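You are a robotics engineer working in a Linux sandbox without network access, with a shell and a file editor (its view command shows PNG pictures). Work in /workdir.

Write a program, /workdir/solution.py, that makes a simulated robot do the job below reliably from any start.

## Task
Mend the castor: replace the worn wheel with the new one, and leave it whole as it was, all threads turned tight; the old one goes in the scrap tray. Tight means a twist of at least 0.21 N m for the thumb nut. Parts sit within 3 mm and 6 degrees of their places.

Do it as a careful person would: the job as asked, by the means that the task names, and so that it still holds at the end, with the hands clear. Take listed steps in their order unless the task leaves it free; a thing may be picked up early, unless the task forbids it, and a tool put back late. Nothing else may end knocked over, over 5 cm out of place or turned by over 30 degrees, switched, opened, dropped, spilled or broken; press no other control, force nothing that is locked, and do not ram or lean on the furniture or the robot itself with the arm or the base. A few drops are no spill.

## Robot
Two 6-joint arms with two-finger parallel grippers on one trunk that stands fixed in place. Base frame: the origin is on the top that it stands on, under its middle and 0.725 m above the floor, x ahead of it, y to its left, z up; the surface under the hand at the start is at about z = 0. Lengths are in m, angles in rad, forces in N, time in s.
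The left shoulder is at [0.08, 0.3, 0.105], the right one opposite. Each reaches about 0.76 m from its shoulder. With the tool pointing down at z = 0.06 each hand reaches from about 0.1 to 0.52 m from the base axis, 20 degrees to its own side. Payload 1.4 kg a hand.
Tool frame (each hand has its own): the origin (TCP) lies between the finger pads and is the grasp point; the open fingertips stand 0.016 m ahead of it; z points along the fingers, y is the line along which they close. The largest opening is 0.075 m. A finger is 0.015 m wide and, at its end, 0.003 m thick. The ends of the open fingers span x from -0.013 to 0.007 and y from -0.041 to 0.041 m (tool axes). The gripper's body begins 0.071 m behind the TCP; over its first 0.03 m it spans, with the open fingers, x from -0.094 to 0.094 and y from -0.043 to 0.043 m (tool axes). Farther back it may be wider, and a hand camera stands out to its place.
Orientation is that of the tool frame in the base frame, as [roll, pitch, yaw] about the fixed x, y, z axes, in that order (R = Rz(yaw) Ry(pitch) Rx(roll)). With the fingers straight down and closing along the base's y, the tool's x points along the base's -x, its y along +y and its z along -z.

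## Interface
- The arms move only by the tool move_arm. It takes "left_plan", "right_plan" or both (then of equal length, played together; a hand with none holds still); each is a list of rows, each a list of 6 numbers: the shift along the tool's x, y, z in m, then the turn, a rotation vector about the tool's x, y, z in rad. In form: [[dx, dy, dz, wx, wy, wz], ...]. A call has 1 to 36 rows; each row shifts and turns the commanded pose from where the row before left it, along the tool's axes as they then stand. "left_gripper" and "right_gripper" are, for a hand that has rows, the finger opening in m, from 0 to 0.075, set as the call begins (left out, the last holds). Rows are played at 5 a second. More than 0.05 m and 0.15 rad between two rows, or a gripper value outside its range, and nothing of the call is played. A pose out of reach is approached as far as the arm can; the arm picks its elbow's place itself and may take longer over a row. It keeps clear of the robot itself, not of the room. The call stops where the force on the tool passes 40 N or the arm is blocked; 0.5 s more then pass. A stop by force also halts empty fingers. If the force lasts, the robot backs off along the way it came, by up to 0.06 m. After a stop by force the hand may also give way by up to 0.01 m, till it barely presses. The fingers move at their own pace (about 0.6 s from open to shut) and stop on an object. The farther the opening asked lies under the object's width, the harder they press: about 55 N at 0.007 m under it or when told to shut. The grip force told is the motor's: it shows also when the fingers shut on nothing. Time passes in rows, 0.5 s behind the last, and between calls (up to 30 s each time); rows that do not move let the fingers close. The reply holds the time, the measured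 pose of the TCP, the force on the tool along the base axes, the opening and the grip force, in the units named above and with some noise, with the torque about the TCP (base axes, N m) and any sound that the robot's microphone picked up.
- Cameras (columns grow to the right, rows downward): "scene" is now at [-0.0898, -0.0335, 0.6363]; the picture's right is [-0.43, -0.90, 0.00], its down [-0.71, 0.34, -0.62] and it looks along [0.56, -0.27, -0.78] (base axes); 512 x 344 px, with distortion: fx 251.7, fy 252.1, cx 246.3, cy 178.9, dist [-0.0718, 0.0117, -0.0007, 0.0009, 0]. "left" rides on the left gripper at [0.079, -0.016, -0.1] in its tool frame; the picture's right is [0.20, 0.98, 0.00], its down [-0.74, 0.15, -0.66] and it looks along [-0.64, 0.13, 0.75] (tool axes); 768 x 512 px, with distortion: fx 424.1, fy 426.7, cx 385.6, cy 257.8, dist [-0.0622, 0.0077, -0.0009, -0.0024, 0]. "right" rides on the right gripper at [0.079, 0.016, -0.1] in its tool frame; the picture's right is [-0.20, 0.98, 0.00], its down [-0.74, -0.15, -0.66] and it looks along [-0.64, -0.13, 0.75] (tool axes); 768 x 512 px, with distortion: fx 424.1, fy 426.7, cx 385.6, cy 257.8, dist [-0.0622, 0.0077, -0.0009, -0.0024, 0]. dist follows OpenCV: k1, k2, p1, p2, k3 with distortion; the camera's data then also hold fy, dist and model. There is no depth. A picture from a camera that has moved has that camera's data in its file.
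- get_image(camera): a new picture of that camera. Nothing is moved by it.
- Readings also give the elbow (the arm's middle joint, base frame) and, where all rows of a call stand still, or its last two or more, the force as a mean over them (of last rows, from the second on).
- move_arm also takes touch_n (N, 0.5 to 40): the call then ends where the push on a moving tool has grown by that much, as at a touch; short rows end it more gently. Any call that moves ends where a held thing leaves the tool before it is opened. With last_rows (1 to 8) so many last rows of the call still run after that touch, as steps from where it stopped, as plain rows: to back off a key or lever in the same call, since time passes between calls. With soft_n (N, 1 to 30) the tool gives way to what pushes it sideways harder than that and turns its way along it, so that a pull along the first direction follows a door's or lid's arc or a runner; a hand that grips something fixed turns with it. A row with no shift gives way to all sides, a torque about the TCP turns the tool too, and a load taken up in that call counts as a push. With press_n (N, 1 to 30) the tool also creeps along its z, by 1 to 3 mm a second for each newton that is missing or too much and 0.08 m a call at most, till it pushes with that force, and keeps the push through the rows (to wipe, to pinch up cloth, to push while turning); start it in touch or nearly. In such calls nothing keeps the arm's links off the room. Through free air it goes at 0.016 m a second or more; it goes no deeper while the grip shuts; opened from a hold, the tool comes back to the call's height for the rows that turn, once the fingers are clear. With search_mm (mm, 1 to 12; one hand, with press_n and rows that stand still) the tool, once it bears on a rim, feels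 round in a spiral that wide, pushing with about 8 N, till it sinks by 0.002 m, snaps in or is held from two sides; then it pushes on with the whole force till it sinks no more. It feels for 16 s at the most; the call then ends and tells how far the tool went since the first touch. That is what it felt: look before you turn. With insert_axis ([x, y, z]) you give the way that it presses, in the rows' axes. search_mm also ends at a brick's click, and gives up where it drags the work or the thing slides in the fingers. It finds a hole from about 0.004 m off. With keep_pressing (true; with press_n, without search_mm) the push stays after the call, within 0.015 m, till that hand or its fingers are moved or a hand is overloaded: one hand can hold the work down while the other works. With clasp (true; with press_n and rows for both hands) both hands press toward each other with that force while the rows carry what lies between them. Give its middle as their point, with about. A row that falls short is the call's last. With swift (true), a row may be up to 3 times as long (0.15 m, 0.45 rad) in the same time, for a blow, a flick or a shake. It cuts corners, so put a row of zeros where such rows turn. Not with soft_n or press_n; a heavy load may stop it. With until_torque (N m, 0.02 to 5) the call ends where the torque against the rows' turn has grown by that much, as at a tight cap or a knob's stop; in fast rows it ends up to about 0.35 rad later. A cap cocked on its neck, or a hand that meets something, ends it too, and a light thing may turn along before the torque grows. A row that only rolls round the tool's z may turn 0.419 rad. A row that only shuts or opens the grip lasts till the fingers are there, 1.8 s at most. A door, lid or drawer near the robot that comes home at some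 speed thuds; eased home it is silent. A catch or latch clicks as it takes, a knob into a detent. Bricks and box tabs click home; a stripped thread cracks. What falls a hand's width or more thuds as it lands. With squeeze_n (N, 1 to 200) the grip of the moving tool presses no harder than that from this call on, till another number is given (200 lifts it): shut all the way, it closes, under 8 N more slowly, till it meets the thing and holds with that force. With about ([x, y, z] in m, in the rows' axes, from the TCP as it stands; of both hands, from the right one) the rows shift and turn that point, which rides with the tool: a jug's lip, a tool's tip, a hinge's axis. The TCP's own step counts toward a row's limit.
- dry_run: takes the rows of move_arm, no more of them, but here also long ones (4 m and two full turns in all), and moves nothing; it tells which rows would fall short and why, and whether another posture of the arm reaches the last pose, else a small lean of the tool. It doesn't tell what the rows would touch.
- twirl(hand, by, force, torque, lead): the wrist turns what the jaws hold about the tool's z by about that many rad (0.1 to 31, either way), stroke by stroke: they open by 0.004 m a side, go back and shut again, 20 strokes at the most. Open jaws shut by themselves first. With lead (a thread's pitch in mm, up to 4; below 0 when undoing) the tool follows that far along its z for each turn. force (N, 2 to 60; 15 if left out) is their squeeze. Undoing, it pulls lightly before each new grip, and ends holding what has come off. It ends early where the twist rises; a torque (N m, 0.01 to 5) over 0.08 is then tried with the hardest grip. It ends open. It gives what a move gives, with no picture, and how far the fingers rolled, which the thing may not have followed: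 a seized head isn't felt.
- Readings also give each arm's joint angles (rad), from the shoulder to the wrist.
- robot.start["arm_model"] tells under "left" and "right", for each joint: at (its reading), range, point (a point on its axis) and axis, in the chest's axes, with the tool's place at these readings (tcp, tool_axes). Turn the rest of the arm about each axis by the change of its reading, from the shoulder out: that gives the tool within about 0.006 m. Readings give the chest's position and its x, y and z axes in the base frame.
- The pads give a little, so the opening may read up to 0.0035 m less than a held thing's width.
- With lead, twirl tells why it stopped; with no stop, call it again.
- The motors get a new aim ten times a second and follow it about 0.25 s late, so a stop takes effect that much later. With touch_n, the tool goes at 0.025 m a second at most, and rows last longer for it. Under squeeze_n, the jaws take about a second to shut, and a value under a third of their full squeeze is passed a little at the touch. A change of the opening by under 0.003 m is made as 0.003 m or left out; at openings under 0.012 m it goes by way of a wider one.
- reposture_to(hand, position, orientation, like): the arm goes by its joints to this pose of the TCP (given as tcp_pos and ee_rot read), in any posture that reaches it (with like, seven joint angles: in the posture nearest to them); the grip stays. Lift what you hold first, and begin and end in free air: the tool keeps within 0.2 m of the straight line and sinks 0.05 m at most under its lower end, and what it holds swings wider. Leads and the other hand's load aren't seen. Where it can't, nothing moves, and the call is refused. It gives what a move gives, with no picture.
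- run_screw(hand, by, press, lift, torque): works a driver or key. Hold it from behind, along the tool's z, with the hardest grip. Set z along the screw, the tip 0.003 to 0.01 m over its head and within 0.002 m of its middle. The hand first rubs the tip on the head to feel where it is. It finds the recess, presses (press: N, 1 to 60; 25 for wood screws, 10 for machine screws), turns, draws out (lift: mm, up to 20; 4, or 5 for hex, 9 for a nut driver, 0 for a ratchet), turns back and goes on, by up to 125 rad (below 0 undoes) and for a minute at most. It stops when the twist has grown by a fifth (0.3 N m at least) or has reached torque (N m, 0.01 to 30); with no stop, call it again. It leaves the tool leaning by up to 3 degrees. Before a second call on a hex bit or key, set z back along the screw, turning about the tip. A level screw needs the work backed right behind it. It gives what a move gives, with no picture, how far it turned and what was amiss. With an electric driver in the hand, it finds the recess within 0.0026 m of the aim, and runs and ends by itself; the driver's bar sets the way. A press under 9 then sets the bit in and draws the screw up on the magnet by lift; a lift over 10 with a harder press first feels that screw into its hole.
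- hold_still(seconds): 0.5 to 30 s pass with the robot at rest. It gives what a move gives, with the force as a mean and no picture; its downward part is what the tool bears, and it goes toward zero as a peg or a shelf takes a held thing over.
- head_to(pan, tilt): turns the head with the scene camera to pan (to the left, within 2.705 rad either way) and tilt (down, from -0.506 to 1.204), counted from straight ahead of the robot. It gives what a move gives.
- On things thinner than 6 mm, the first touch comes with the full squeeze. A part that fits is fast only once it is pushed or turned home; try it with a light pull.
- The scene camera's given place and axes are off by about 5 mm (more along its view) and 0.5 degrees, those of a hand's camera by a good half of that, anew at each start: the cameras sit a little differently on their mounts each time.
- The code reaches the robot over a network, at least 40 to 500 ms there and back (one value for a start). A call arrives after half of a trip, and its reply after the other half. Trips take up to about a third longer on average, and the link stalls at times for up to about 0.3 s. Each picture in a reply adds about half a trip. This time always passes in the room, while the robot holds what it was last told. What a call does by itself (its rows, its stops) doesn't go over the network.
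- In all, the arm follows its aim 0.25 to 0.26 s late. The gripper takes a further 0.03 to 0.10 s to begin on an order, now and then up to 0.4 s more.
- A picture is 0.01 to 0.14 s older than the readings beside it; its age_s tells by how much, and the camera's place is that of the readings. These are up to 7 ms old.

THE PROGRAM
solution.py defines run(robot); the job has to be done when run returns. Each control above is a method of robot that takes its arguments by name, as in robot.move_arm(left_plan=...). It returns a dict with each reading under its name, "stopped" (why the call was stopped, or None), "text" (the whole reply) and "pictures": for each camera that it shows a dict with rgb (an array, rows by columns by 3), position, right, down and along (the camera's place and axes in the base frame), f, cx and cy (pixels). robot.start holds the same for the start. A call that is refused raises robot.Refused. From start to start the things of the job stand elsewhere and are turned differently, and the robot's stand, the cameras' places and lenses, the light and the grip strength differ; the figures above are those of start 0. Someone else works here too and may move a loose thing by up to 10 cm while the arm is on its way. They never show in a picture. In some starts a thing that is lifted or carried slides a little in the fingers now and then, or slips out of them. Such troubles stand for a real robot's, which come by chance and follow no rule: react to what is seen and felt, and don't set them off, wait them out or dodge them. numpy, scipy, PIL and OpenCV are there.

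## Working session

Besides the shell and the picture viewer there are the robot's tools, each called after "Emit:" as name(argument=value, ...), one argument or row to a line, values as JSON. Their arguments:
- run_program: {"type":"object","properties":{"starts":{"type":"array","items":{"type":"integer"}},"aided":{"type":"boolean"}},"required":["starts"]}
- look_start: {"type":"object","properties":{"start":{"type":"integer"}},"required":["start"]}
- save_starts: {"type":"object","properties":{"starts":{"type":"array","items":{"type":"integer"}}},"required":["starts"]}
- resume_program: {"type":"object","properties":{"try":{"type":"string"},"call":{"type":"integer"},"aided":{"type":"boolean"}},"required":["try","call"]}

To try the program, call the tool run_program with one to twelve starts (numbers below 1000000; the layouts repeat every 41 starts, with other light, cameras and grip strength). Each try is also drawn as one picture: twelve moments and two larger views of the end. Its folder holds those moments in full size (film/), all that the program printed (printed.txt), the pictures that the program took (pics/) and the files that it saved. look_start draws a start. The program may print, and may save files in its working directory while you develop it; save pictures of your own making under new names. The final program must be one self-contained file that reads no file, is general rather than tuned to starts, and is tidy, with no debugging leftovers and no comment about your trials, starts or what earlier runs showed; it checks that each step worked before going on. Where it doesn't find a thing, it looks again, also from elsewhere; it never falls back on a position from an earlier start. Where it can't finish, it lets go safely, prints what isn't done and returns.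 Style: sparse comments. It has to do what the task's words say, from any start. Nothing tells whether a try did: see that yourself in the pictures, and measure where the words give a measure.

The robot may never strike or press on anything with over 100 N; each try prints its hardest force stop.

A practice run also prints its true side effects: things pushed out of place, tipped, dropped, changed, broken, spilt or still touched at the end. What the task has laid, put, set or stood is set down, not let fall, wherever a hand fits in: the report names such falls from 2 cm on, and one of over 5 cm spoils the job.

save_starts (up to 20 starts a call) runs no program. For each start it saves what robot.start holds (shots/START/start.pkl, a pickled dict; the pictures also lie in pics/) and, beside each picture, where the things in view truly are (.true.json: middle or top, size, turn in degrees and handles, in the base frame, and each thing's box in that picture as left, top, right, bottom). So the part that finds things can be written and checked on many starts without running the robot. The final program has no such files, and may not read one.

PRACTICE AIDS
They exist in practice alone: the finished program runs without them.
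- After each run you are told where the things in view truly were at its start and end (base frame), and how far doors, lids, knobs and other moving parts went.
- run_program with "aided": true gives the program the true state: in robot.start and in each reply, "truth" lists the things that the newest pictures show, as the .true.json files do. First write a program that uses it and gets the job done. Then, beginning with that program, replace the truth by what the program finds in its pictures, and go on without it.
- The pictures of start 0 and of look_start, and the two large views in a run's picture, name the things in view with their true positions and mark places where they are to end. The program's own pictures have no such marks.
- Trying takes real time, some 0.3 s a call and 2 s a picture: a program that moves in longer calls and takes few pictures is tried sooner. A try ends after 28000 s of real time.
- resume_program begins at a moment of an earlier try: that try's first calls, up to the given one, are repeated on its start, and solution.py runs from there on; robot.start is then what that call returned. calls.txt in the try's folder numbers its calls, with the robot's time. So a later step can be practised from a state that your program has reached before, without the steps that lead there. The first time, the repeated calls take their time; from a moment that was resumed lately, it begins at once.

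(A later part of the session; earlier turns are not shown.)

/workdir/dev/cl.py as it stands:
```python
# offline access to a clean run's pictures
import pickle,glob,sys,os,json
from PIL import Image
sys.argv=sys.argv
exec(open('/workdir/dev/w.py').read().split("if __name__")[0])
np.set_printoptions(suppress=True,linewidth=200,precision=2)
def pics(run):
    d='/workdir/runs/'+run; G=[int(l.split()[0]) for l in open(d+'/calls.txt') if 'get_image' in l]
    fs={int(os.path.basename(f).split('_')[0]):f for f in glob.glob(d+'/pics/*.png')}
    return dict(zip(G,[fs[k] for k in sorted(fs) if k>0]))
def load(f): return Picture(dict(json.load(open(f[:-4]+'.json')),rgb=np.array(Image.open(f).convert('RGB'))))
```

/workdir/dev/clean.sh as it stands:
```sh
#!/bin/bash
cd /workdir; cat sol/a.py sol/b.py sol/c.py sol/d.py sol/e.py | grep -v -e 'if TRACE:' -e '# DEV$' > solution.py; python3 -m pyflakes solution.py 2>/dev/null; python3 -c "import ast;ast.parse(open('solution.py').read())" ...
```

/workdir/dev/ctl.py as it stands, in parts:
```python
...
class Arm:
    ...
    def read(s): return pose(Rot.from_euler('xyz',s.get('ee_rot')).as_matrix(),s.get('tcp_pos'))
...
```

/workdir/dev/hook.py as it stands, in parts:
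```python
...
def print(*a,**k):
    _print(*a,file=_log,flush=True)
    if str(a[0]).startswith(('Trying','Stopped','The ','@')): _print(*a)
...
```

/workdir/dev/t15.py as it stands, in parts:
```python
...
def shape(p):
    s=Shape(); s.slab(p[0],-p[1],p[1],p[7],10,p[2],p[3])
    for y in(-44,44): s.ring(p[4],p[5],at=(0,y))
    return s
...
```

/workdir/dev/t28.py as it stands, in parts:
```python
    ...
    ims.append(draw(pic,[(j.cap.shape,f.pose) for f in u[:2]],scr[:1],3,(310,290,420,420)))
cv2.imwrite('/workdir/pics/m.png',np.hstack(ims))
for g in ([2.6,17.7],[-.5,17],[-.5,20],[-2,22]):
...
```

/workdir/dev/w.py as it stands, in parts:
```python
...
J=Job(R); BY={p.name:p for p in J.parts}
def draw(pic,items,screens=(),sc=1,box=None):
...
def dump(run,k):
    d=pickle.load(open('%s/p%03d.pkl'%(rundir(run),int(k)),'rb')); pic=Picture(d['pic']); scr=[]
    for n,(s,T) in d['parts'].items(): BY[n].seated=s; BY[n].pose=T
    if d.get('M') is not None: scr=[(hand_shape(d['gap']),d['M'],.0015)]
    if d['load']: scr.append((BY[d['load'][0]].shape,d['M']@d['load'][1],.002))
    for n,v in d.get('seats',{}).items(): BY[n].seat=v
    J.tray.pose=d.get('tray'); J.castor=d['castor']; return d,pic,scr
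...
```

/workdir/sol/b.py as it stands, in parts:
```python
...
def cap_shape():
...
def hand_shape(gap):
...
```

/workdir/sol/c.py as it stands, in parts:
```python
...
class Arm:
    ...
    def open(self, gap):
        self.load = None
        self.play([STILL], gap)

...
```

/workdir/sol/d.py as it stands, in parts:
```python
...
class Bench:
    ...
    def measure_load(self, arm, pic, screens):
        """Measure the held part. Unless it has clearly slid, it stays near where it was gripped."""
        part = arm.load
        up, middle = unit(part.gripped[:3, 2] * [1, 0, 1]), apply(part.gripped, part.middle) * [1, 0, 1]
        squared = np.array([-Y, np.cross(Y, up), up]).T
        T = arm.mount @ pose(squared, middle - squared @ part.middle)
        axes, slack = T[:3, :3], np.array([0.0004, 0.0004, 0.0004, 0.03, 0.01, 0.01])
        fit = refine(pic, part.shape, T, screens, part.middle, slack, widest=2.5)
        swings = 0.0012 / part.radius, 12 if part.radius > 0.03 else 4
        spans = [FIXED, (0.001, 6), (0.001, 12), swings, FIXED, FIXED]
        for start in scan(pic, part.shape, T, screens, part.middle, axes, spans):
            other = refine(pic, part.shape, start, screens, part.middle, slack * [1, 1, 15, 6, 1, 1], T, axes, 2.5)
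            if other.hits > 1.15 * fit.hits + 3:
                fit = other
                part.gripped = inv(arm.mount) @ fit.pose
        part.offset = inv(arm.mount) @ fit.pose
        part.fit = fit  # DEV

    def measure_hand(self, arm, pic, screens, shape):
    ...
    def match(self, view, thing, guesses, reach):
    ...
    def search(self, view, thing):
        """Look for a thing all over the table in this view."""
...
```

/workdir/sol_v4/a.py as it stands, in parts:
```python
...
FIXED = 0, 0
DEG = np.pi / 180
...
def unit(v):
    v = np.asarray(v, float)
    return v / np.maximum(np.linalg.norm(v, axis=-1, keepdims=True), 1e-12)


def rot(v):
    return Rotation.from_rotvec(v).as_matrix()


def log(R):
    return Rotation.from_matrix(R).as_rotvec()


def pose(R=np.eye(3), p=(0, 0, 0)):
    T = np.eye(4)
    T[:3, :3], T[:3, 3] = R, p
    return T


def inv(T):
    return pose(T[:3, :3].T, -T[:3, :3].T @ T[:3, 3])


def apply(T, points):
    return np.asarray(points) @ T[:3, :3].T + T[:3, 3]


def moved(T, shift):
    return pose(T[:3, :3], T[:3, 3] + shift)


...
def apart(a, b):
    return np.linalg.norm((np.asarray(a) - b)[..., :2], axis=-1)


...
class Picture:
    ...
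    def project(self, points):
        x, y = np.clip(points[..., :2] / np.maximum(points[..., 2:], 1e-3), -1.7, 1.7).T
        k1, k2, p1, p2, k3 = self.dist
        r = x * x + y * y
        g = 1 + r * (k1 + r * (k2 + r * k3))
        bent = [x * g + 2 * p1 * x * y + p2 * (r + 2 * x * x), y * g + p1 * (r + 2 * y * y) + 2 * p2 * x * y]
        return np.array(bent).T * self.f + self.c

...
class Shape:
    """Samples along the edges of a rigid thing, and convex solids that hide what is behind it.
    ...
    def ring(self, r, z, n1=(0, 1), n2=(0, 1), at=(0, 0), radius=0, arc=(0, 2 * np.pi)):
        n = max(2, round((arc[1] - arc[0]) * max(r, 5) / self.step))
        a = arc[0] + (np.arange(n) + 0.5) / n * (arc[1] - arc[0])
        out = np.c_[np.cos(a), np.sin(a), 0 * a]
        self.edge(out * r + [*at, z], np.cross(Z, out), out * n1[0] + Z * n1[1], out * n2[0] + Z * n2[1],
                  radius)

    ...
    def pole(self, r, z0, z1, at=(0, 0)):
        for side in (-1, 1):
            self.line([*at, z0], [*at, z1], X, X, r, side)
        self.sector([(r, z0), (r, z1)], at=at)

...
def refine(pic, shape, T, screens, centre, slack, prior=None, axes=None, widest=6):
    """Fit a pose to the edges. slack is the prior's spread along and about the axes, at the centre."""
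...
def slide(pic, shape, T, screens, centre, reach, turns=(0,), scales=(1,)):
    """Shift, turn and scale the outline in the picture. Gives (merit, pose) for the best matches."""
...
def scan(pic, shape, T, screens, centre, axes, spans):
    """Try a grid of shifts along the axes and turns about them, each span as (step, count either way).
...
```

```bash
cd /workdir && python3 - <<'E'
s=open('sol/d.py').read()
a=s.index("        swings = 0.0012"); b=s.index("        part.offset = inv(arm.mount) @ fit.pose")
s=s[:a]+'''        swings = 0.0012 / part.radius, 12 if part.radius > 0.03 else 4
        spans = [FIXED, (0.001, 8), (0.001, 12), swings, FIXED, FIXED]
        starts = scan(pic, part.shape, T, screens, part.middle, axes, spans)
        for freedom in ([1, 1, 15, 6, 1, 1], [1, 15, 15, 6, 1, 1]):
            others = [refine(pic, part.shape, S, screens, part.middle, slack * freedom, T, axes, 2.5) for S in starts]
            other = max(others, key=lambda f: f.merit, default=fit)
            if other.hits > 1.15 * fit.hits + 3:
                fit = other
                part.gripped = inv(arm.mount) @ fit.pose
'''+s[b:]
open('sol/d.py','w').write(s)
E
cat > dev/t29.py <<'E'
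exec(open('/workdir/dev/cl.py').read())
import collections
res=collections.defaultdict(list); rng=np.random.default_rng(0); a=J.right
for rd in sorted(glob.glob('/workdir/runs/%s_start*'%sys.argv[1])):
    run=sys.argv[1]+'_'+rd.split('start')[1]
    for f in sorted(glob.glob(rd+'/p*.pkl')):
        k=int(f[-7:-4]); d=pickle.load(open(f,'rb'))
        if not d['load'] or 'wheel' in d['load'][0] and k%4: continue
        d,pic,scr=dump(run,k); part=BY[d['load'][0]]; a.load=part; a.mount=d['M']; o=d['load'][1]; hand=[(hand_shape(d['gap']),d['M'],.0006)]
        out=[]
        for dx,dz in ((0,0),(rng.choice([-.006,.006]),0),(rng.choice([-.003,.003]),0),(0,-.004)):
            part.gripped=moved(o,[dx,0,dz]); J.measure_load(a,pic,hand); out.append((apply(part.offset,part.middle)-apply(o,part.middle))[[0,2]]*1e3)
        res[part.name].append(out)
        if np.abs(out[0]).max()>1: print(run,k,part.name,np.round(out,1).tolist())
for n,v in res.items():
    e=np.linalg.norm(v,axis=2); print(n,len(v)); print(np.percentile(e,[50,80,95,100],axis=0).T)
E
time python3 dev/t29.py 032
```

```text
032_104 91 cap [[-2.4, 2.8], [-2.6, 3.0], [-2.4, 2.7], [-2.4, 2.7]]
032_104 92 cap [[-2.2, 2.6], [-2.0, 2.0], [-2.7, 3.2], [0.1, -1.2]]
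cap 56
[[0.1  0.14 0.21 3.7 ]
 [0.67 1.35 7.63 9.18]
 [0.81 3.9  4.24 4.7 ]
 [0.77 1.05 1.13 3.57]]
axle nut 55
[[0.03 0.05 0.09 0.13]
 [7.38 8.27 8.48 8.82]
 [3.86 4.07 4.2  4.41]
 [0.6  1.   1.08 4.59]]
rear nut 54
[[ 0.03  0.05  0.09  0.11]
 [ 8.02  8.66  8.89 13.6 ]
 [ 4.06  4.21  4.29  4.42]
 [ 0.37  0.62  0.77  0.87]]
side plate 55
[[0.09 0.24 0.45 0.63]
 [0.5  1.32 5.9  6.29]
 [0.55 2.66 3.4  4.14]
 [0.52 0.92 1.67 1.96]]
spacer 55
[[0.06 0.13 0.2  0.31]
 [0.23 0.48 0.77 1.11]
 [0.24 0.63 1.95 4.35]
 [0.49 0.79 0.93 1.01]]
worn wheel 9
[[0.01 0.01 0.01 0.01]
 [0.15 0.23 0.31 0.34]
 [0.09 0.09 0.1  0.1 ]
 [0.03 0.03 0.04 0.04]]
new wheel 12
[[0.05 0.07 0.18 0.22]
 [0.06 0.26 0.35 0.38]
 [0.16 0.2  0.33 0.43]
 [0.03 0.06 0.1  0.13]]
real	5m35.951s
user	5m41.741s
sys	0m17.728s
```

```bash
cd /workdir && cat > dev/t30.py <<'E'
exec(open('/workdir/dev/cl.py').read())
import collections
res=collections.defaultdict(list); ds=np.arange(-.010,.0101,.002)
for rd in sorted(glob.glob('/workdir/runs/%s_start*'%sys.argv[1])):
    run=sys.argv[1]+'_'+rd.split('start')[1]
    for f in sorted(glob.glob(rd+'/p*.pkl')):
        k=int(f[-7:-4]); d=pickle.load(open(f,'rb'))
        if not d['load'] or 'wheel' in d['load'][0]: continue
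        d,pic,scr=dump(run,k); part=BY[d['load'][0]]; M=d['M']; o=d['load'][1]; hand=[(hand_shape(d['gap']),M,.0006)]
        T=M@o; s=unit(apply(T,part.middle))
        fits=[refine(pic,part.shape,moved(T,s*x),hand,part.middle,[.0004]*3+[.03,.01,.01],widest=2.5) for x in ds]
        fr=[refine(pic,part.shape,moved(T,s*x),hand,part.middle,[.0004,.006,.006,.03,.01,.01],widest=2.5) for x in ds[1::2]]
        b=max(fr,key=lambda f:f.merit)
        tr=None
        C=d['castor']; ax=[t for t in d['truth'] if 'fork' in t['name']]
        P=inv(d['T'])@T
        if ax and apart(P[:3,3],apply(C,part.seat))<.01:
            ax=np.array([*ax[0]['centre'][:2],0])+[0,.063,0]; c=apply(P,part.middle)-C[:3,3]
            ts=[np.array(t['centre'])-ax for t in d['truth'] if part.name.split()[-1] in t['name']]
            if ts: t=min(ts,key=lambda t:np.linalg.norm(t-c)); tr=(t-c)@(inv(d['T'])[:3,:3]@s)*1e3
        res[part.name].append((run,k,[f.hits for f in fits],[f.score for f in fits],(b.pose-T)[:3,3]@s*1e3,tr,b.hits))
pickle.dump(dict(res),open('/workdir/dev/t30_%s.pk'%sys.argv[1],'wb'))
for n,v in res.items():
    H=np.array([r[2] for r in v]); S=np.array([r[3] for r in v]); Mt=H*S
    print(n,len(v)); print(' hits',np.median(H/H[:,5:6],axis=0)); print(' merit',np.median(Mt/Mt[:,5:6],axis=0))
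    print(' argmax',np.bincount(Mt.argmax(1),minlength=11),' free',np.percentile([r[4] for r in v],[0,5,25,50,75,95,100]))
    t=np.array([(r[5],r[5]-r[4]) for r in v if r[5] is not None]); print(' truth-belief',np.percentile(t[:,0],[0,5,25,50,75,95,100]),' truth-free',np.percentile(t[:,1],[0,5,25,50,75,95,100]),len(t))
print([r[:2]+r[4:] for r in res['cap'] if '104' in r[0]])
E
time python3 dev/t30.py 032
```

```text
cap 56
 hits [0.54 0.66 0.65 0.66 0.88 1.   0.92 0.64 0.48 0.45 0.28]
 merit [0.19 0.3  0.33 0.4  0.79 1.   0.87 0.43 0.23 0.2  0.07]
 argmax [ 0  0  0  0  1 39 13  3  0  0  0]  free [-1.39 -0.98 -0.43  0.35  1.05  2.78  4.21]
 truth-belief [-1.81 -1.66 -1.19 -0.62  0.32  0.6   0.9 ]  truth-free [-3.49 -2.98 -1.56 -0.94 -0.57  0.11  0.2 ] 33
axle nut 55
 hits [0.57 0.83 0.91 0.97 0.98 1.   1.01 0.97 0.92 0.88 0.73]
 merit [0.28 0.59 0.73 0.87 0.95 1.   1.   0.94 0.81 0.73 0.54]
 argmax [ 0  0  0  0 12 18 21  4  0  0  0]  free [-2.56 -2.29 -0.71  0.61  1.46  2.77  4.85]
 truth-belief [-1.13 -1.04 -0.61 -0.1   0.21  0.73  1.35]  truth-free [-4.5  -2.6  -1.59 -0.48  1.27  2.25  2.3 ] 33
rear nut 54
 hits [0.52 0.8  0.89 0.96 0.99 1.   1.   0.96 0.89 0.83 0.57]
 merit [0.23 0.57 0.72 0.86 0.95 1.   0.99 0.91 0.78 0.68 0.29]
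 argmax [ 0  0  0  0 12 25 16  1  0  0  0]  free [-3.81 -2.41 -0.66  0.19  1.48  2.28  3.85]
 truth-belief [-2.26 -1.56 -0.7   0.01  0.42  1.28  1.35]  truth-free [-3.32 -2.68 -0.88 -0.38  0.8   2.11  2.19] 33
side plate 55
 hits [0.26 0.47 0.56 0.71 0.87 1.   0.88 0.81 0.72 0.69 0.47]
 merit [0.07 0.21 0.31 0.51 0.76 1.   0.76 0.61 0.5  0.43 0.21]
 argmax [ 0  0  0  0 10 38  7  0  0  0  0]  free [-1.95 -1.64 -0.52 -0.13  0.04  2.22  4.77]
 truth-belief [-2.09 -1.52 -0.08  0.2   0.37  0.78  1.98]  truth-free [-4.68 -1.84  0.18  0.43  0.68  1.03  1.23] 33
spacer 55
 hits [0.42 0.53 0.71 0.77 0.94 1.   0.92 0.78 0.72 0.67 0.42]
 merit [0.15 0.24 0.47 0.57 0.88 1.   0.84 0.6  0.52 0.44 0.17]
 argmax [ 0  0  0  0  2 53  0  0  0  0  0]  free [-1.53 -0.77 -0.36 -0.11  0.18  0.65  1.23]
 truth-belief [-1.25 -1.   -0.36 -0.04  0.21  0.64  0.67]  truth-free [-1.52 -1.02 -0.27  0.16  0.38  0.92  1.06] 33
[('032_104', 10, np.float64(1.73795154209415), np.float64(0.6557357080072101), np.float64(17.352252621490077)), ('032_104', 11, np.float64(1.7699851346054045), None, np.float64(21.128896136343702)), ('032_104', 90, np.float64(-0.30645566036815786), None, np.float64(22.724410362960825)), ('032_104', 91, np.float64(4.2083762307413375), np.float64(0.8993611547387891), np.float64(22.42968184127412)), ('032_104', 92, np.float64(3.976642661360947), np.float64(0.4890324480057036), np.float64(22.137987109627737))]
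real	1m10.753s
user	1m7.846s
sys	0m1.483s
```

```bash
cd /workdir && for d in runs/029_* runs/032_*; do echo -n "${d##*/}:"; awk '/^STEP 11/{s=1} s&&/heard/{n++} END{printf "%d ",n}' $d/log.txt; done; echo; awk '/^STEP 11/{s=1} s' runs/032_start65/log.txt | cut -c1-220 | head -40; cat runs/03[2]_*/log.txt runs/029_*/log.txt | grep -o "heard[^]]*" | cut -c1-90 | sed 's/[0-9.]\+/N/g' | sort | uniq -c | sort -rn | head
```

```text
029_start43:029_start45:029_start46:029_start48:029_start51:029_start55:029_start58:029_start59:029_start62:029_start72:029_start75:029_start78:032_start100:1 032_start101:1 032_start102:1 032_start103:0 032_start104:1 032_start105:1 032_start106:1 032_start113:1 032_start47:1 032_start65:1 032_start79:1 032_start99:1 
STEP 11 fit cap t1067 real 1016 cpu 93
SAVED s11 1066.7
PLAN cap right lean 3.0 at [-146.   -19.1   -1.2] yaw 60.0
L86 r t1073 sc 0.75/61 inn [ 1.1 -0.7 -0.6] 0.3 tcp [-144.   -20.3   41.1]
  loc   cap 0.89/41 at [-145.9  -19.2   -1. ] tilt [0.2 0.2] hd 122.0
L87 r t1076 sc 0.71/42 inn [0.  0.1 0.1] 0.0 tcp [-144.3  -18.9   21.8]
  loc   cap 0.86/39 at [-145.7  -18.9   -1.2] tilt [0.  0.1] hd 121.9
L88 r t1079 sc 0.71/41 inn [0.5 0.2 0.2] 0.2 tcp [-144.4  -18.8   16.6]
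  loc   cap 0.90/41 at [-145.7  -18.6   -0.7] tilt [0.  0.1] hd 121.9
  picked gap 17.1 off [-1.  -0.4 17.1]
L89 r t1083 sc 0.74/43 inn [-0.6  0.  -0.2] 0.2 tcp [-145.7  -20.4   16.1] | cap 0.94/22 off [-0.4 -0.2 17.4] at [-146.2  -19.2   -1.2] tilt [-0.1  0.2]
  lift None -> [-145.4  -17.4   17.5] F [ 0.8  1.6 -1.9]
L90 r t1091 sc 0.69/481 inn [-0.3  0.8  0.4] 0.3 tcp [ -2.3   0.7 161.1] | cap 0.90/21 off [-0.3 -0.3 17.4] at [ -1.3   1.4 143.8] tilt [ 0.7 -0.3]
  lower True -> [  0.    0.2 132.7] F [2.8 2.  1.6]
L91 r t1097 sc 0.68/454 inn [ 0.1 -0.2  0. ] 0.1 tcp [ -1.   -0.6 150. ] | cap 0.93/22 off [-0.3 -0.3 17.5] at [  0.1   0.1 132.6] tilt [ 0.4 -0.1]
  lower True -> [  0.6  -0.4 124.4] F [2.1 1.4 0.9]
  lower True -> [  0.4   0.1 119.1] F [4.  1.7 2.1]
   ! None ['heard: snap']
  lower False -> [  0.5   0.6 117.2] F [4.7 2.8 9.7]
  lift None -> [ -0.1  -0.5 159. ] F [-3.2 -1.4 -3. ]
L92 r t1114 sc 0.70/497 inn [0.1 0.6 0.3] 0.1 tcp [  0.    0.1 159.2]
  proud cap 0.2 0.91/42
     truth yellow axle cap [  0.   0. 126.] -87.0 0
STEP 12 check worn wheel t1114 real 1060 cpu 97
SAVED s12 1114.3
L93 r t1119 sc 0.98/67 inn [0.  0.2 0. ] 0.1 tcp [ -25.6 -315.   178.1]
  loc   worn wheel 0.87/482 at [   6.  -333.4   13.2] tilt [0.2 0.1] hd -25.9
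L94 r t1121 sc 0.98/66 inn [0.2 0.2 0.2] 0.1 tcp [ -24.6 -315.9  179.4]
  loc   scrap tray 0.92/99 at [   7.  -334.7    5.8] tilt [0.2 0.2] hd 89.6
     truth new wheel [-1. -1. 59.] 78.0 0
     truth worn wheel [   9. -334.   35.] -156.0 0
The castor has its new wheel, and the worn one is in the scrap tray.
     11 heard: snap'
     11 heard: pop'awk: fatal: cannot open file `runs/029_start43/log.txt' for reading: No such file or directory
awk: fatal: cannot open file `runs/029_start45/log.txt' for reading: No such file or directory
awk: fatal: cannot open file `runs/029_start46/log.txt' for reading: No such file or directory
awk: fatal: cannot open file `runs/029_start48/log.txt' for reading: No such file or directory
awk: fatal: cannot open file `runs/029_start51/log.txt' for reading: No such file or directory
awk: fatal: cannot open file `runs/029_start55/log.txt' for reading: No such file or directory
awk: fatal: cannot open file `runs/029_start58/log.txt' for reading: No such file or directory
awk: fatal: cannot open file `runs/029_start59/log.txt' for reading: No such file or directory
awk: fatal: cannot open file `runs/029_start62/log.txt' for reading: No such file or directory
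awk: fatal: cannot open file `runs/029_start72/log.txt' for reading: No such file or directory
awk: fatal: cannot open file `runs/029_start75/log.txt' for reading: No such file or directory
awk: fatal: cannot open file `runs/029_start78/log.txt' for reading: No such file or directory
cat: 'runs/029_*/log.txt': No such file or directory
```

```bash
cd /workdir && cat > dev/t31.py <<'E'
exec(open('/workdir/dev/cl.py').read())
import re
cases=[]
for rd in sorted(glob.glob('/workdir/runs/038_start*')):
    run='038_'+rd.split('start')[1]; L=[l for l in open(rd+'/log.txt') if l.startswith('@ ') and re.search(r' L\d+$',l.strip())]
    for l in L:
        name=re.match(r'@ ([a-z ]+) \d',l)[1]; k=int(l.strip().split('L')[-1])
        if name in('side plate','worn wheel'): continue
        for kk in (k,k+1):
            d,pic,scr=dump(run,kk); ax=[t for t in d['truth'] if 'fork' in t['name']][0]['centre']; ax=np.array([ax[0],ax[1]+.063,0])
            ts=[t for t in d['truth'] if name.split()[-1] in t['name'] and 'centre' in t]
            if name=='axle nut': ts=[t for t in ts if np.linalg.norm(np.array(t['centre'])-ax-[0,-.088,.111])>.004]
            if name=='rear nut':
                prev=[c for c in cases if c[0]==run and c[2]=='axle nut']
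                ts=[t for t in ts if all(np.linalg.norm(np.array(t['centre'])-ax-c[3])>.004 for c in prev) and np.linalg.norm(np.array(t['centre'])-ax-[0,0,.118])>.004]
            if len(ts)==1: cases.append((run,kk,name,np.array(ts[0]['centre'])-ax,ts[0]['tilt'],ts[0]['yaw']))
pickle.dump(cases,open('/workdir/dev/drops.pk','wb'))
ims=[]
for run,k,name,c,t,y in cases:
    if apart(c,BY[name].seat)<.004: continue
    d,pic,scr=dump(run,k); p=apply(d['T'],c+d['castor'][:3,3]); u,v=pic.project(p).astype(int); print(run,k,name,np.round(c*1e3),t,y,u,v)
    im=cv2.copyMakeBorder(pic.rgb[:,:,::-1],60,60,60,60,0)[v+20:v+100,u+20:u+100]
    if im.shape[:2]!=(80,80): continue
    im=cv2.resize(im[::-1,::-1],None,fx=1.6,fy=1.6,interpolation=cv2.INTER_CUBIC); cv2.putText(im,'%s:%d %d'%(run[4:],k,t),(2,12),0,.42,(0,255,255),1); ims.append(im)
while len(ims)%10: ims.append(ims[0]*0)
cv2.imwrite('/workdir/pics/m.png',np.vstack([np.hstack(ims[k:k+10]) for k in range(0,len(ims),10)]))
E
python3 dev/t31.py | awk '{print}' | cut -c5-80
```

```text
0 11 cap [-105.  -84.    9.] 154 -31.0 303 -275
0 12 cap [-105.  -84.    9.] 154 -31.0 350 -60
0 18 axle nut [12. 38. 80.] 163 -48.0 429 145
0 19 axle nut [12. 38. 80.] 163 -48.0 440 236
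0 25 rear nut [159. -46.  14.] 90 -1.0 396 251
0 26 rear nut [159. -46.  14.] 90 -1.0 270 253
0 41 spacer [ 28. -17.  75.] 0 -90.0 324 129
0 42 spacer [ 28. -17.  75.] 0 -90.0 357 219
1 11 cap [-77. -35.  17.] 180 -7.0 247 -12
1 12 cap [-77. -35.  17.] 180 -7.0 367 42
1 25 rear nut [ 45. -72.  37.] 90 -174.0 351 130
1 26 rear nut [ 45. -72.  37.] 90 -174.0 229 133
1 41 spacer [-13. -26.  43.] 90 174.0 341 87
1 42 spacer [-13. -26.  43.] 90 174.0 458 112
17 11 cap [67. 87. 18.] 90 -63.0 426 183
17 12 cap [67. 87. 18.] 90 -63.0 413 237
17 18 axle nut [  6. -28. 111.] 0 65.0 319 121
17 19 axle nut [  6. -28. 111.] 0 65.0 340 234
17 25 rear nut [-171.  -91.   14.] 90 -8.0 541 -383
17 26 rear nut [-171.  -91.   14.] 90 -8.0 441 -188
17 38 spacer [-26. -25.  34.] 137 -71.0 366 -9
3 11 cap [-180.   -7.    8.] 180 -43.0 623 -310
3 12 cap [-180.   -7.    8.] 180 -43.0 559 -49
3 18 axle nut [-84. -27.  16.] 180 -120.0 427 -112
3 19 axle nut [-84. -27.  16.] 180 -120.0 417 57
3 25 rear nut [-145. -209.    7.] 0 -54.0 259 -387
3 26 rear nut [-145. -209.    7.] 0 -54.0 201 -347
34 11 cap [25. 53. 18.] 90 32.0 416 141
34 12 cap [25. 53. 18.] 90 32.0 390 209
34 44 spacer [-110.   58.    6.] 180 76.0 527 94
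37 11 cap [35. -8. 32.] 86 -7.0 419 116
37 12 cap [35. -8. 32.] 86 -7.0 528 138
37 18 axle nut [34.  1. 55.] 85 82.0 436 131
37 19 axle nut [34.  1. 55.] 85 82.0 540 156
37 25 rear nut [ 11. -65. 117.] 90 -41.0 414 198
37 26 rear nut [ 11. -65. 117.] 90 -41.0 257 219
37 43 spacer [-20.  25.  33.] 150 154.0 415 -1
37 44 spacer [-20.  25.  33.] 150 154.0 525 49
4 11 cap [-31.   1.  31.] 0 -90.0 430 17
4 12 cap [-31.   1.  31.] 0 -90.0 393 145
4 18 axle nut [-14.  26.  78.] 62 12.0 443 118
4 19 axle nut [-14.  26.  78.] 62 12.0 402 224
5 11 cap [  80. -124.   17.] 180 48.0 312 219
5 12 cap [  80. -124.   17.] 180 48.0 429 242
5 18 axle nut [-32.   0.  72.] 86 101.0 364 37
5 19 axle nut [-32.   0.  72.] 86 101.0 484 101
5 46 spacer [ 24. -28.  42.] 91 -137.0 378 130
5 47 spacer [ 24. -28.  42.] 91 -137.0 491 162
```

View /workdir/pics/m.png

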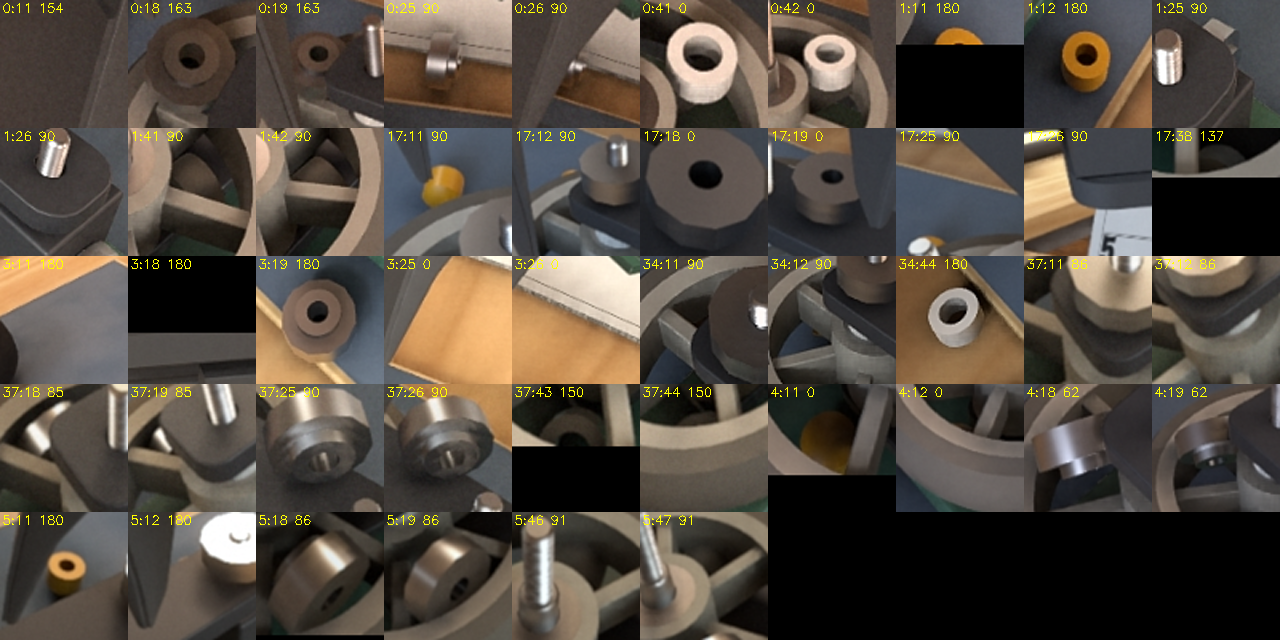

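```bash
cd /workdir && cat > dev/t32.py <<'E'
exec(open('/workdir/dev/cl.py').read())
cases={(c[0][4:],c[1]):c for c in pickle.load(open('/workdir/dev/drops.pk','rb'))}
def nut(r=14.7,z0=4,rb=9,h=13.75,bore=4.25):
    s=Shape(1.5)
    s.ring(r,h,(1,0),(0,1)); s.ring(r,z0,(1,0),(0,-1)); s.ring(rb,0,(1,0),(0,-1)); s.ring(bore,h); s.ring(bore,0,(0,-1),(0,-1))
    s.pole(r,z0,h); s.pole(rb,0,z0); return s
def cap(bore=4.2,z=11.7):
    s=cap_shape(); s.ring(bore,0,(0,-1),(0,-1)); return s
items=[]
for key in [('37',25),('37',26),('0',18),('3',19),('4',18),('5',18),('0',25),('17',18),('1',12),('5',11),('17',11)]:
    run,k,name,c,t,y=cases[key]; d,pic,scr=dump(run,k); part=BY[name]; sh=cap() if name=='cap' else nut(); c=c+d['castor'][:3,3]
    fits=[]
    for a in np.arange(0,360,20)*DEG:
        Rm=rot(Z*a)@rot(X*t*DEG); T=d['T']@pose(Rm,c-Rm@part.middle)
        for _,S in slide(pic,sh,T,scr,part.middle,10)[:1]: fits.append(refine(pic,sh,S,scr,part.middle,[.002]*3+[.15,.15,.001],widest=4))
    f=max(fits,key=lambda f:f.merit); items.append((pic,scr,part,f.pose,sh)); print(key,name,round(f.score,2),round(f.hits))
def ev(sh,its): return np.sum([refine(p,sh,T,s,part.middle,[.002]*3+[.15,.15,.001],widest=2.5).merit for p,s,part,T,_ in its])
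N=items[:8]
for z0 in (3,3.5,4,4.5,5): print('z0',z0,[round(ev(nut(z0=z0,rb=rb),N)) for rb in (8,8.5,9,9.5,10)])
print('r',[round(ev(nut(r=r),N)) for r in (14.4,14.6,14.8,15)],'h',[round(ev(nut(h=h),N)) for h in (13.4,13.7,14,14.3)],'bore',[round(ev(nut(bore=b),N)) for b in (4,4.25,4.5)])
print('cap bore',[round(ev(cap(b),items[8:])) for b in (3.6,3.8,4,4.2,4.4,4.6)])
ims=[]
for pic,scr,part,T,sh in items:
    u,v=pic.project(apply(T,part.middle)).astype(int); u,v=767-u,511-v; v=min(v,511-42)
    ims.append(draw(pic,[(sh,T)],scr,2.5,(u-42,v-42,u+42,v+42))[:210,:210])
ims.append(ims[0]*0)
cv2.imwrite('/workdir/pics/m.png',np.vstack([np.hstack(ims[k:k+6]) for k in (0,6)]))
E
python3 dev/t32.py
```

```text
('37', 25) rear nut 0.78 101
('37', 26) rear nut 0.71 99
('0', 18) axle nut 0.75 112
('3', 19) axle nut 0.85 132
('4', 18) axle nut 0.44 46
('5', 18) axle nut 0.75 73
('0', 25) rear nut 0.61 63
('17', 18) axle nut 0.79 87
('1', 12) cap 0.94 78
('5', 11) cap 0.76 46
('17', 11) cap 0.53 31
z0 3 [366, 411, 438, 398, 367]
z0 3.5 [405, 466, 521, 457, 421]
z0 4 [397, 476, 531, 457, 400]
z0 4.5 [352, 423, 479, 417, 359]
z0 5 [334, 391, 423, 377, 337]
r [501, 513, 530, 523] h [489, 530, 548, 549] bore [538, 531, 499]
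cap bore [131, 133, 132, 124, 113, 101]
```

View /workdir/pics/m.png

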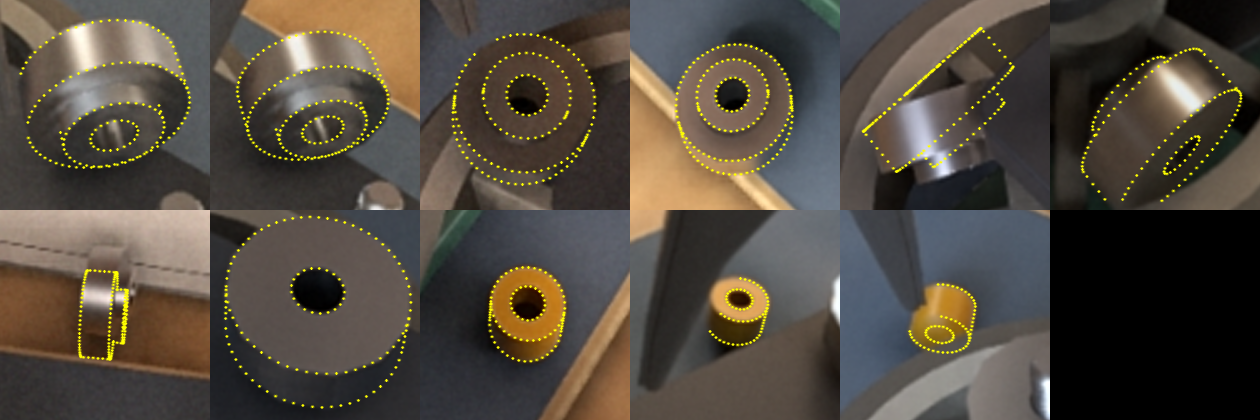

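```bash
cd /workdir && cat runs/032_*/log.txt | awk '/^STEP/{p=$4} /picked gap/{if(p=="axle"||p=="rear") printf "%s ",$3}'; echo; cat dev/t23.py; cat dev/t17.py
```

```text
28.8 27.4 27.2 26.9 27.3 28.5 28.1 27.3 29.0 27.3 27.3 29.0 27.3 28.6 28.6 27.3 28.8 27.3 27.3 29.0 28.8 28.8 28.8 28.4 28.8 28.6 28.6 27.3 28.9 28.9 28.9 27.2 28.7 28.7 28.7 28.7 28.7 27.3 27.3 27.3 27.4 27.4 27.4 27.4 
# offline: repeat every 'loc' of the logs; prints those that fail or differ from the truth
import sys,re,glob,os
A=sys.argv[1:]; sys.argv=['x']
exec(open('/workdir/dev/w.py').read().split("if __name__")[0])
from multiprocessing import Pool
cv2.setNumThreads(1)
np.set_printoptions(suppress=True,linewidth=200,precision=1)
BY['scrap tray']=J.tray
jobs=[]
for f in sorted(sum((glob.glob('/workdir/runs/%03d_start*/log.txt'%int(r)) for r in A[0].split(',')),[])):
    run=f.split('/')[-2].replace('_start','_'); k=None
    for l in open(f):
        m=re.match(r'L(\d+) ',l)
        if m: k=int(m[1])
        m=re.match(r'  loc   ([a-z ]+?) (NOT|\d)',l)
        if m and re.search(A[1],m[1]): jobs.append((run,k,m[1],l.strip()))
def one(a):
    run,k,name,l=a; d,pic,scr=dump(run,k); t=BY[name]; v=View(pic,d['T'],scr)
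    if t.pose is None: return None
    key={'cap':'cap','axle nut':'nut','rear nut':'nut'}.get(name,name)
    ax=[np.array([x['centre'][0],x['centre'][1]+.063,0]) for x in d['truth'] or [] if 'fork' in x['name'] and 'centre' in x]
    tr=[np.array(x['centre'])-ax[0] for x in d['truth'] or [] if key in x['name'] and 'centre' in x and ax]
    if name=='scrap tray': tr=[np.array([.01,-.335,.023])]; t.pose=moved(t.pose,(apply(J.castor,[.012,-.333,.009])-t.pose[:3,3]))
    ok=J.locate(v,t)
    p=apply(inv(J.castor),apply(t.pose,t.middle))
    e=min(((p-x)*1e3 for x in tr),key=np.linalg.norm,default=np.zeros(3))
    return a,ok,(t.fit.score,t.fit.hits) if ok else (0,0),e
with Pool(8) as P: R=[r for r in P.map(one,jobs) if r]
for a,ok,s,e in R:
    if not ok or np.hypot(*e[:2])>float(A[2]) or s[0]<.55: print(a[0],a[1],a[2],ok,'%.2f/%d'%s,e,'|',a[3][5:45])
G=[r for r in R if r[1]]
print(len(R),'found',len(G),'mean score %.3f'%np.mean([r[2][0] for r in G]),'err',np.median([np.abs(r[3]) for r in G],0),np.mean([r[3] for r in G],0))
import pickle,glob,sys,json,time
exec(''.join(open('/workdir/sol/%s.py'%k).read() for k in 'abcde'))
np.set_printoptions(suppress=True,linewidth=200)
def truth(s):
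    T={}
    for f in glob.glob('/workdir/shots/%d/pics/*.true.json'%s):
        d=json.load(open(f))
        for t in (d if isinstance(d,list) else d['things']): T[t['name']]=t
    return T
def setup(s):
    class R: start=pickle.load(open('/workdir/shots/%d/start.pkl'%s,'rb'))
    j=Job(R); T=truth(s); c=np.array(T['worn wheel']['centre'])*[1,1,0]; j.castor=pose(p=c); j.tray.pose=pose(p=c+[.01,-.335,.009])
    if 'new wheel' in T:
        t=T['new wheel']; m=np.array(t['centre']); R_=rot(-X*(t.get('tilt') or 0)*DEG); j.new.pose=pose(R_,m-R_@j.new.middle)
    return j
if __name__=='__main__':
  for s in map(int,sys.argv[1:]):
    j=setup(s); rng=np.random.default_rng(s+int(time.time()))
    for a in j.arms: a.error[:9]=rng.normal(0,1,9)*np.r_[np.array([1,.5,.5,2,2,3])*DEG,[.005]*3]
    out=['%d (%.2f,%.3f) new %s |'%(s,*j.castor[:2,3],None if j.new.pose is None else np.round((j.new.pose-j.castor)[:2,3]*1e3))]; t0=time.time()
    try:
        for p in(j.cap,j.axle_nut,j.rear_nut,j.plate,j.spacer,j.worn):
            if p in j.nuts: p.proud=THREAD
            a,o,Q=j.plan(p); p.seated=False; p.proud=0
            p.pose=j.in_tray(a,o) if p is j.worn else j.parking(a,p,o); p.pose=twist(np.r_[rng.normal(0,.002,2),0,0,0,rng.normal(0,.04)],p.pose[:3,3])@p.pose
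            out.append('%s:%s%d%s'%(p.name[:2],a.name[0],round(tilt(o)/DEG),'' if p is j.worn else '(%d,%d)'%tuple((p.pose-j.castor)[:2,3]*1e3)))
        out.append('|')
        for p in(j.new,j.spacer,j.plate,j.rear_nut,j.axle_nut,j.cap):
            for rep in range(2):
                a,o,Q=j.plan(p); out.append('%s:%s%d'%(p.name[:2],a.name[0],round(tilt(o)/DEG)))
                if j.on_stud(a,p,o,-.01) is not None: break
                p.pose=None; p.pose=j.parking(a,p,o); out.append('RELAY(%d,%d)'%tuple((p.pose-j.castor)[:2,3]*1e3))
            p.seated=True; p.pose=None
    except Trouble as e: out.append('FAIL %s'%e)
    print(*out,'%.0fs'%(time.time()-t0),flush=True)
```

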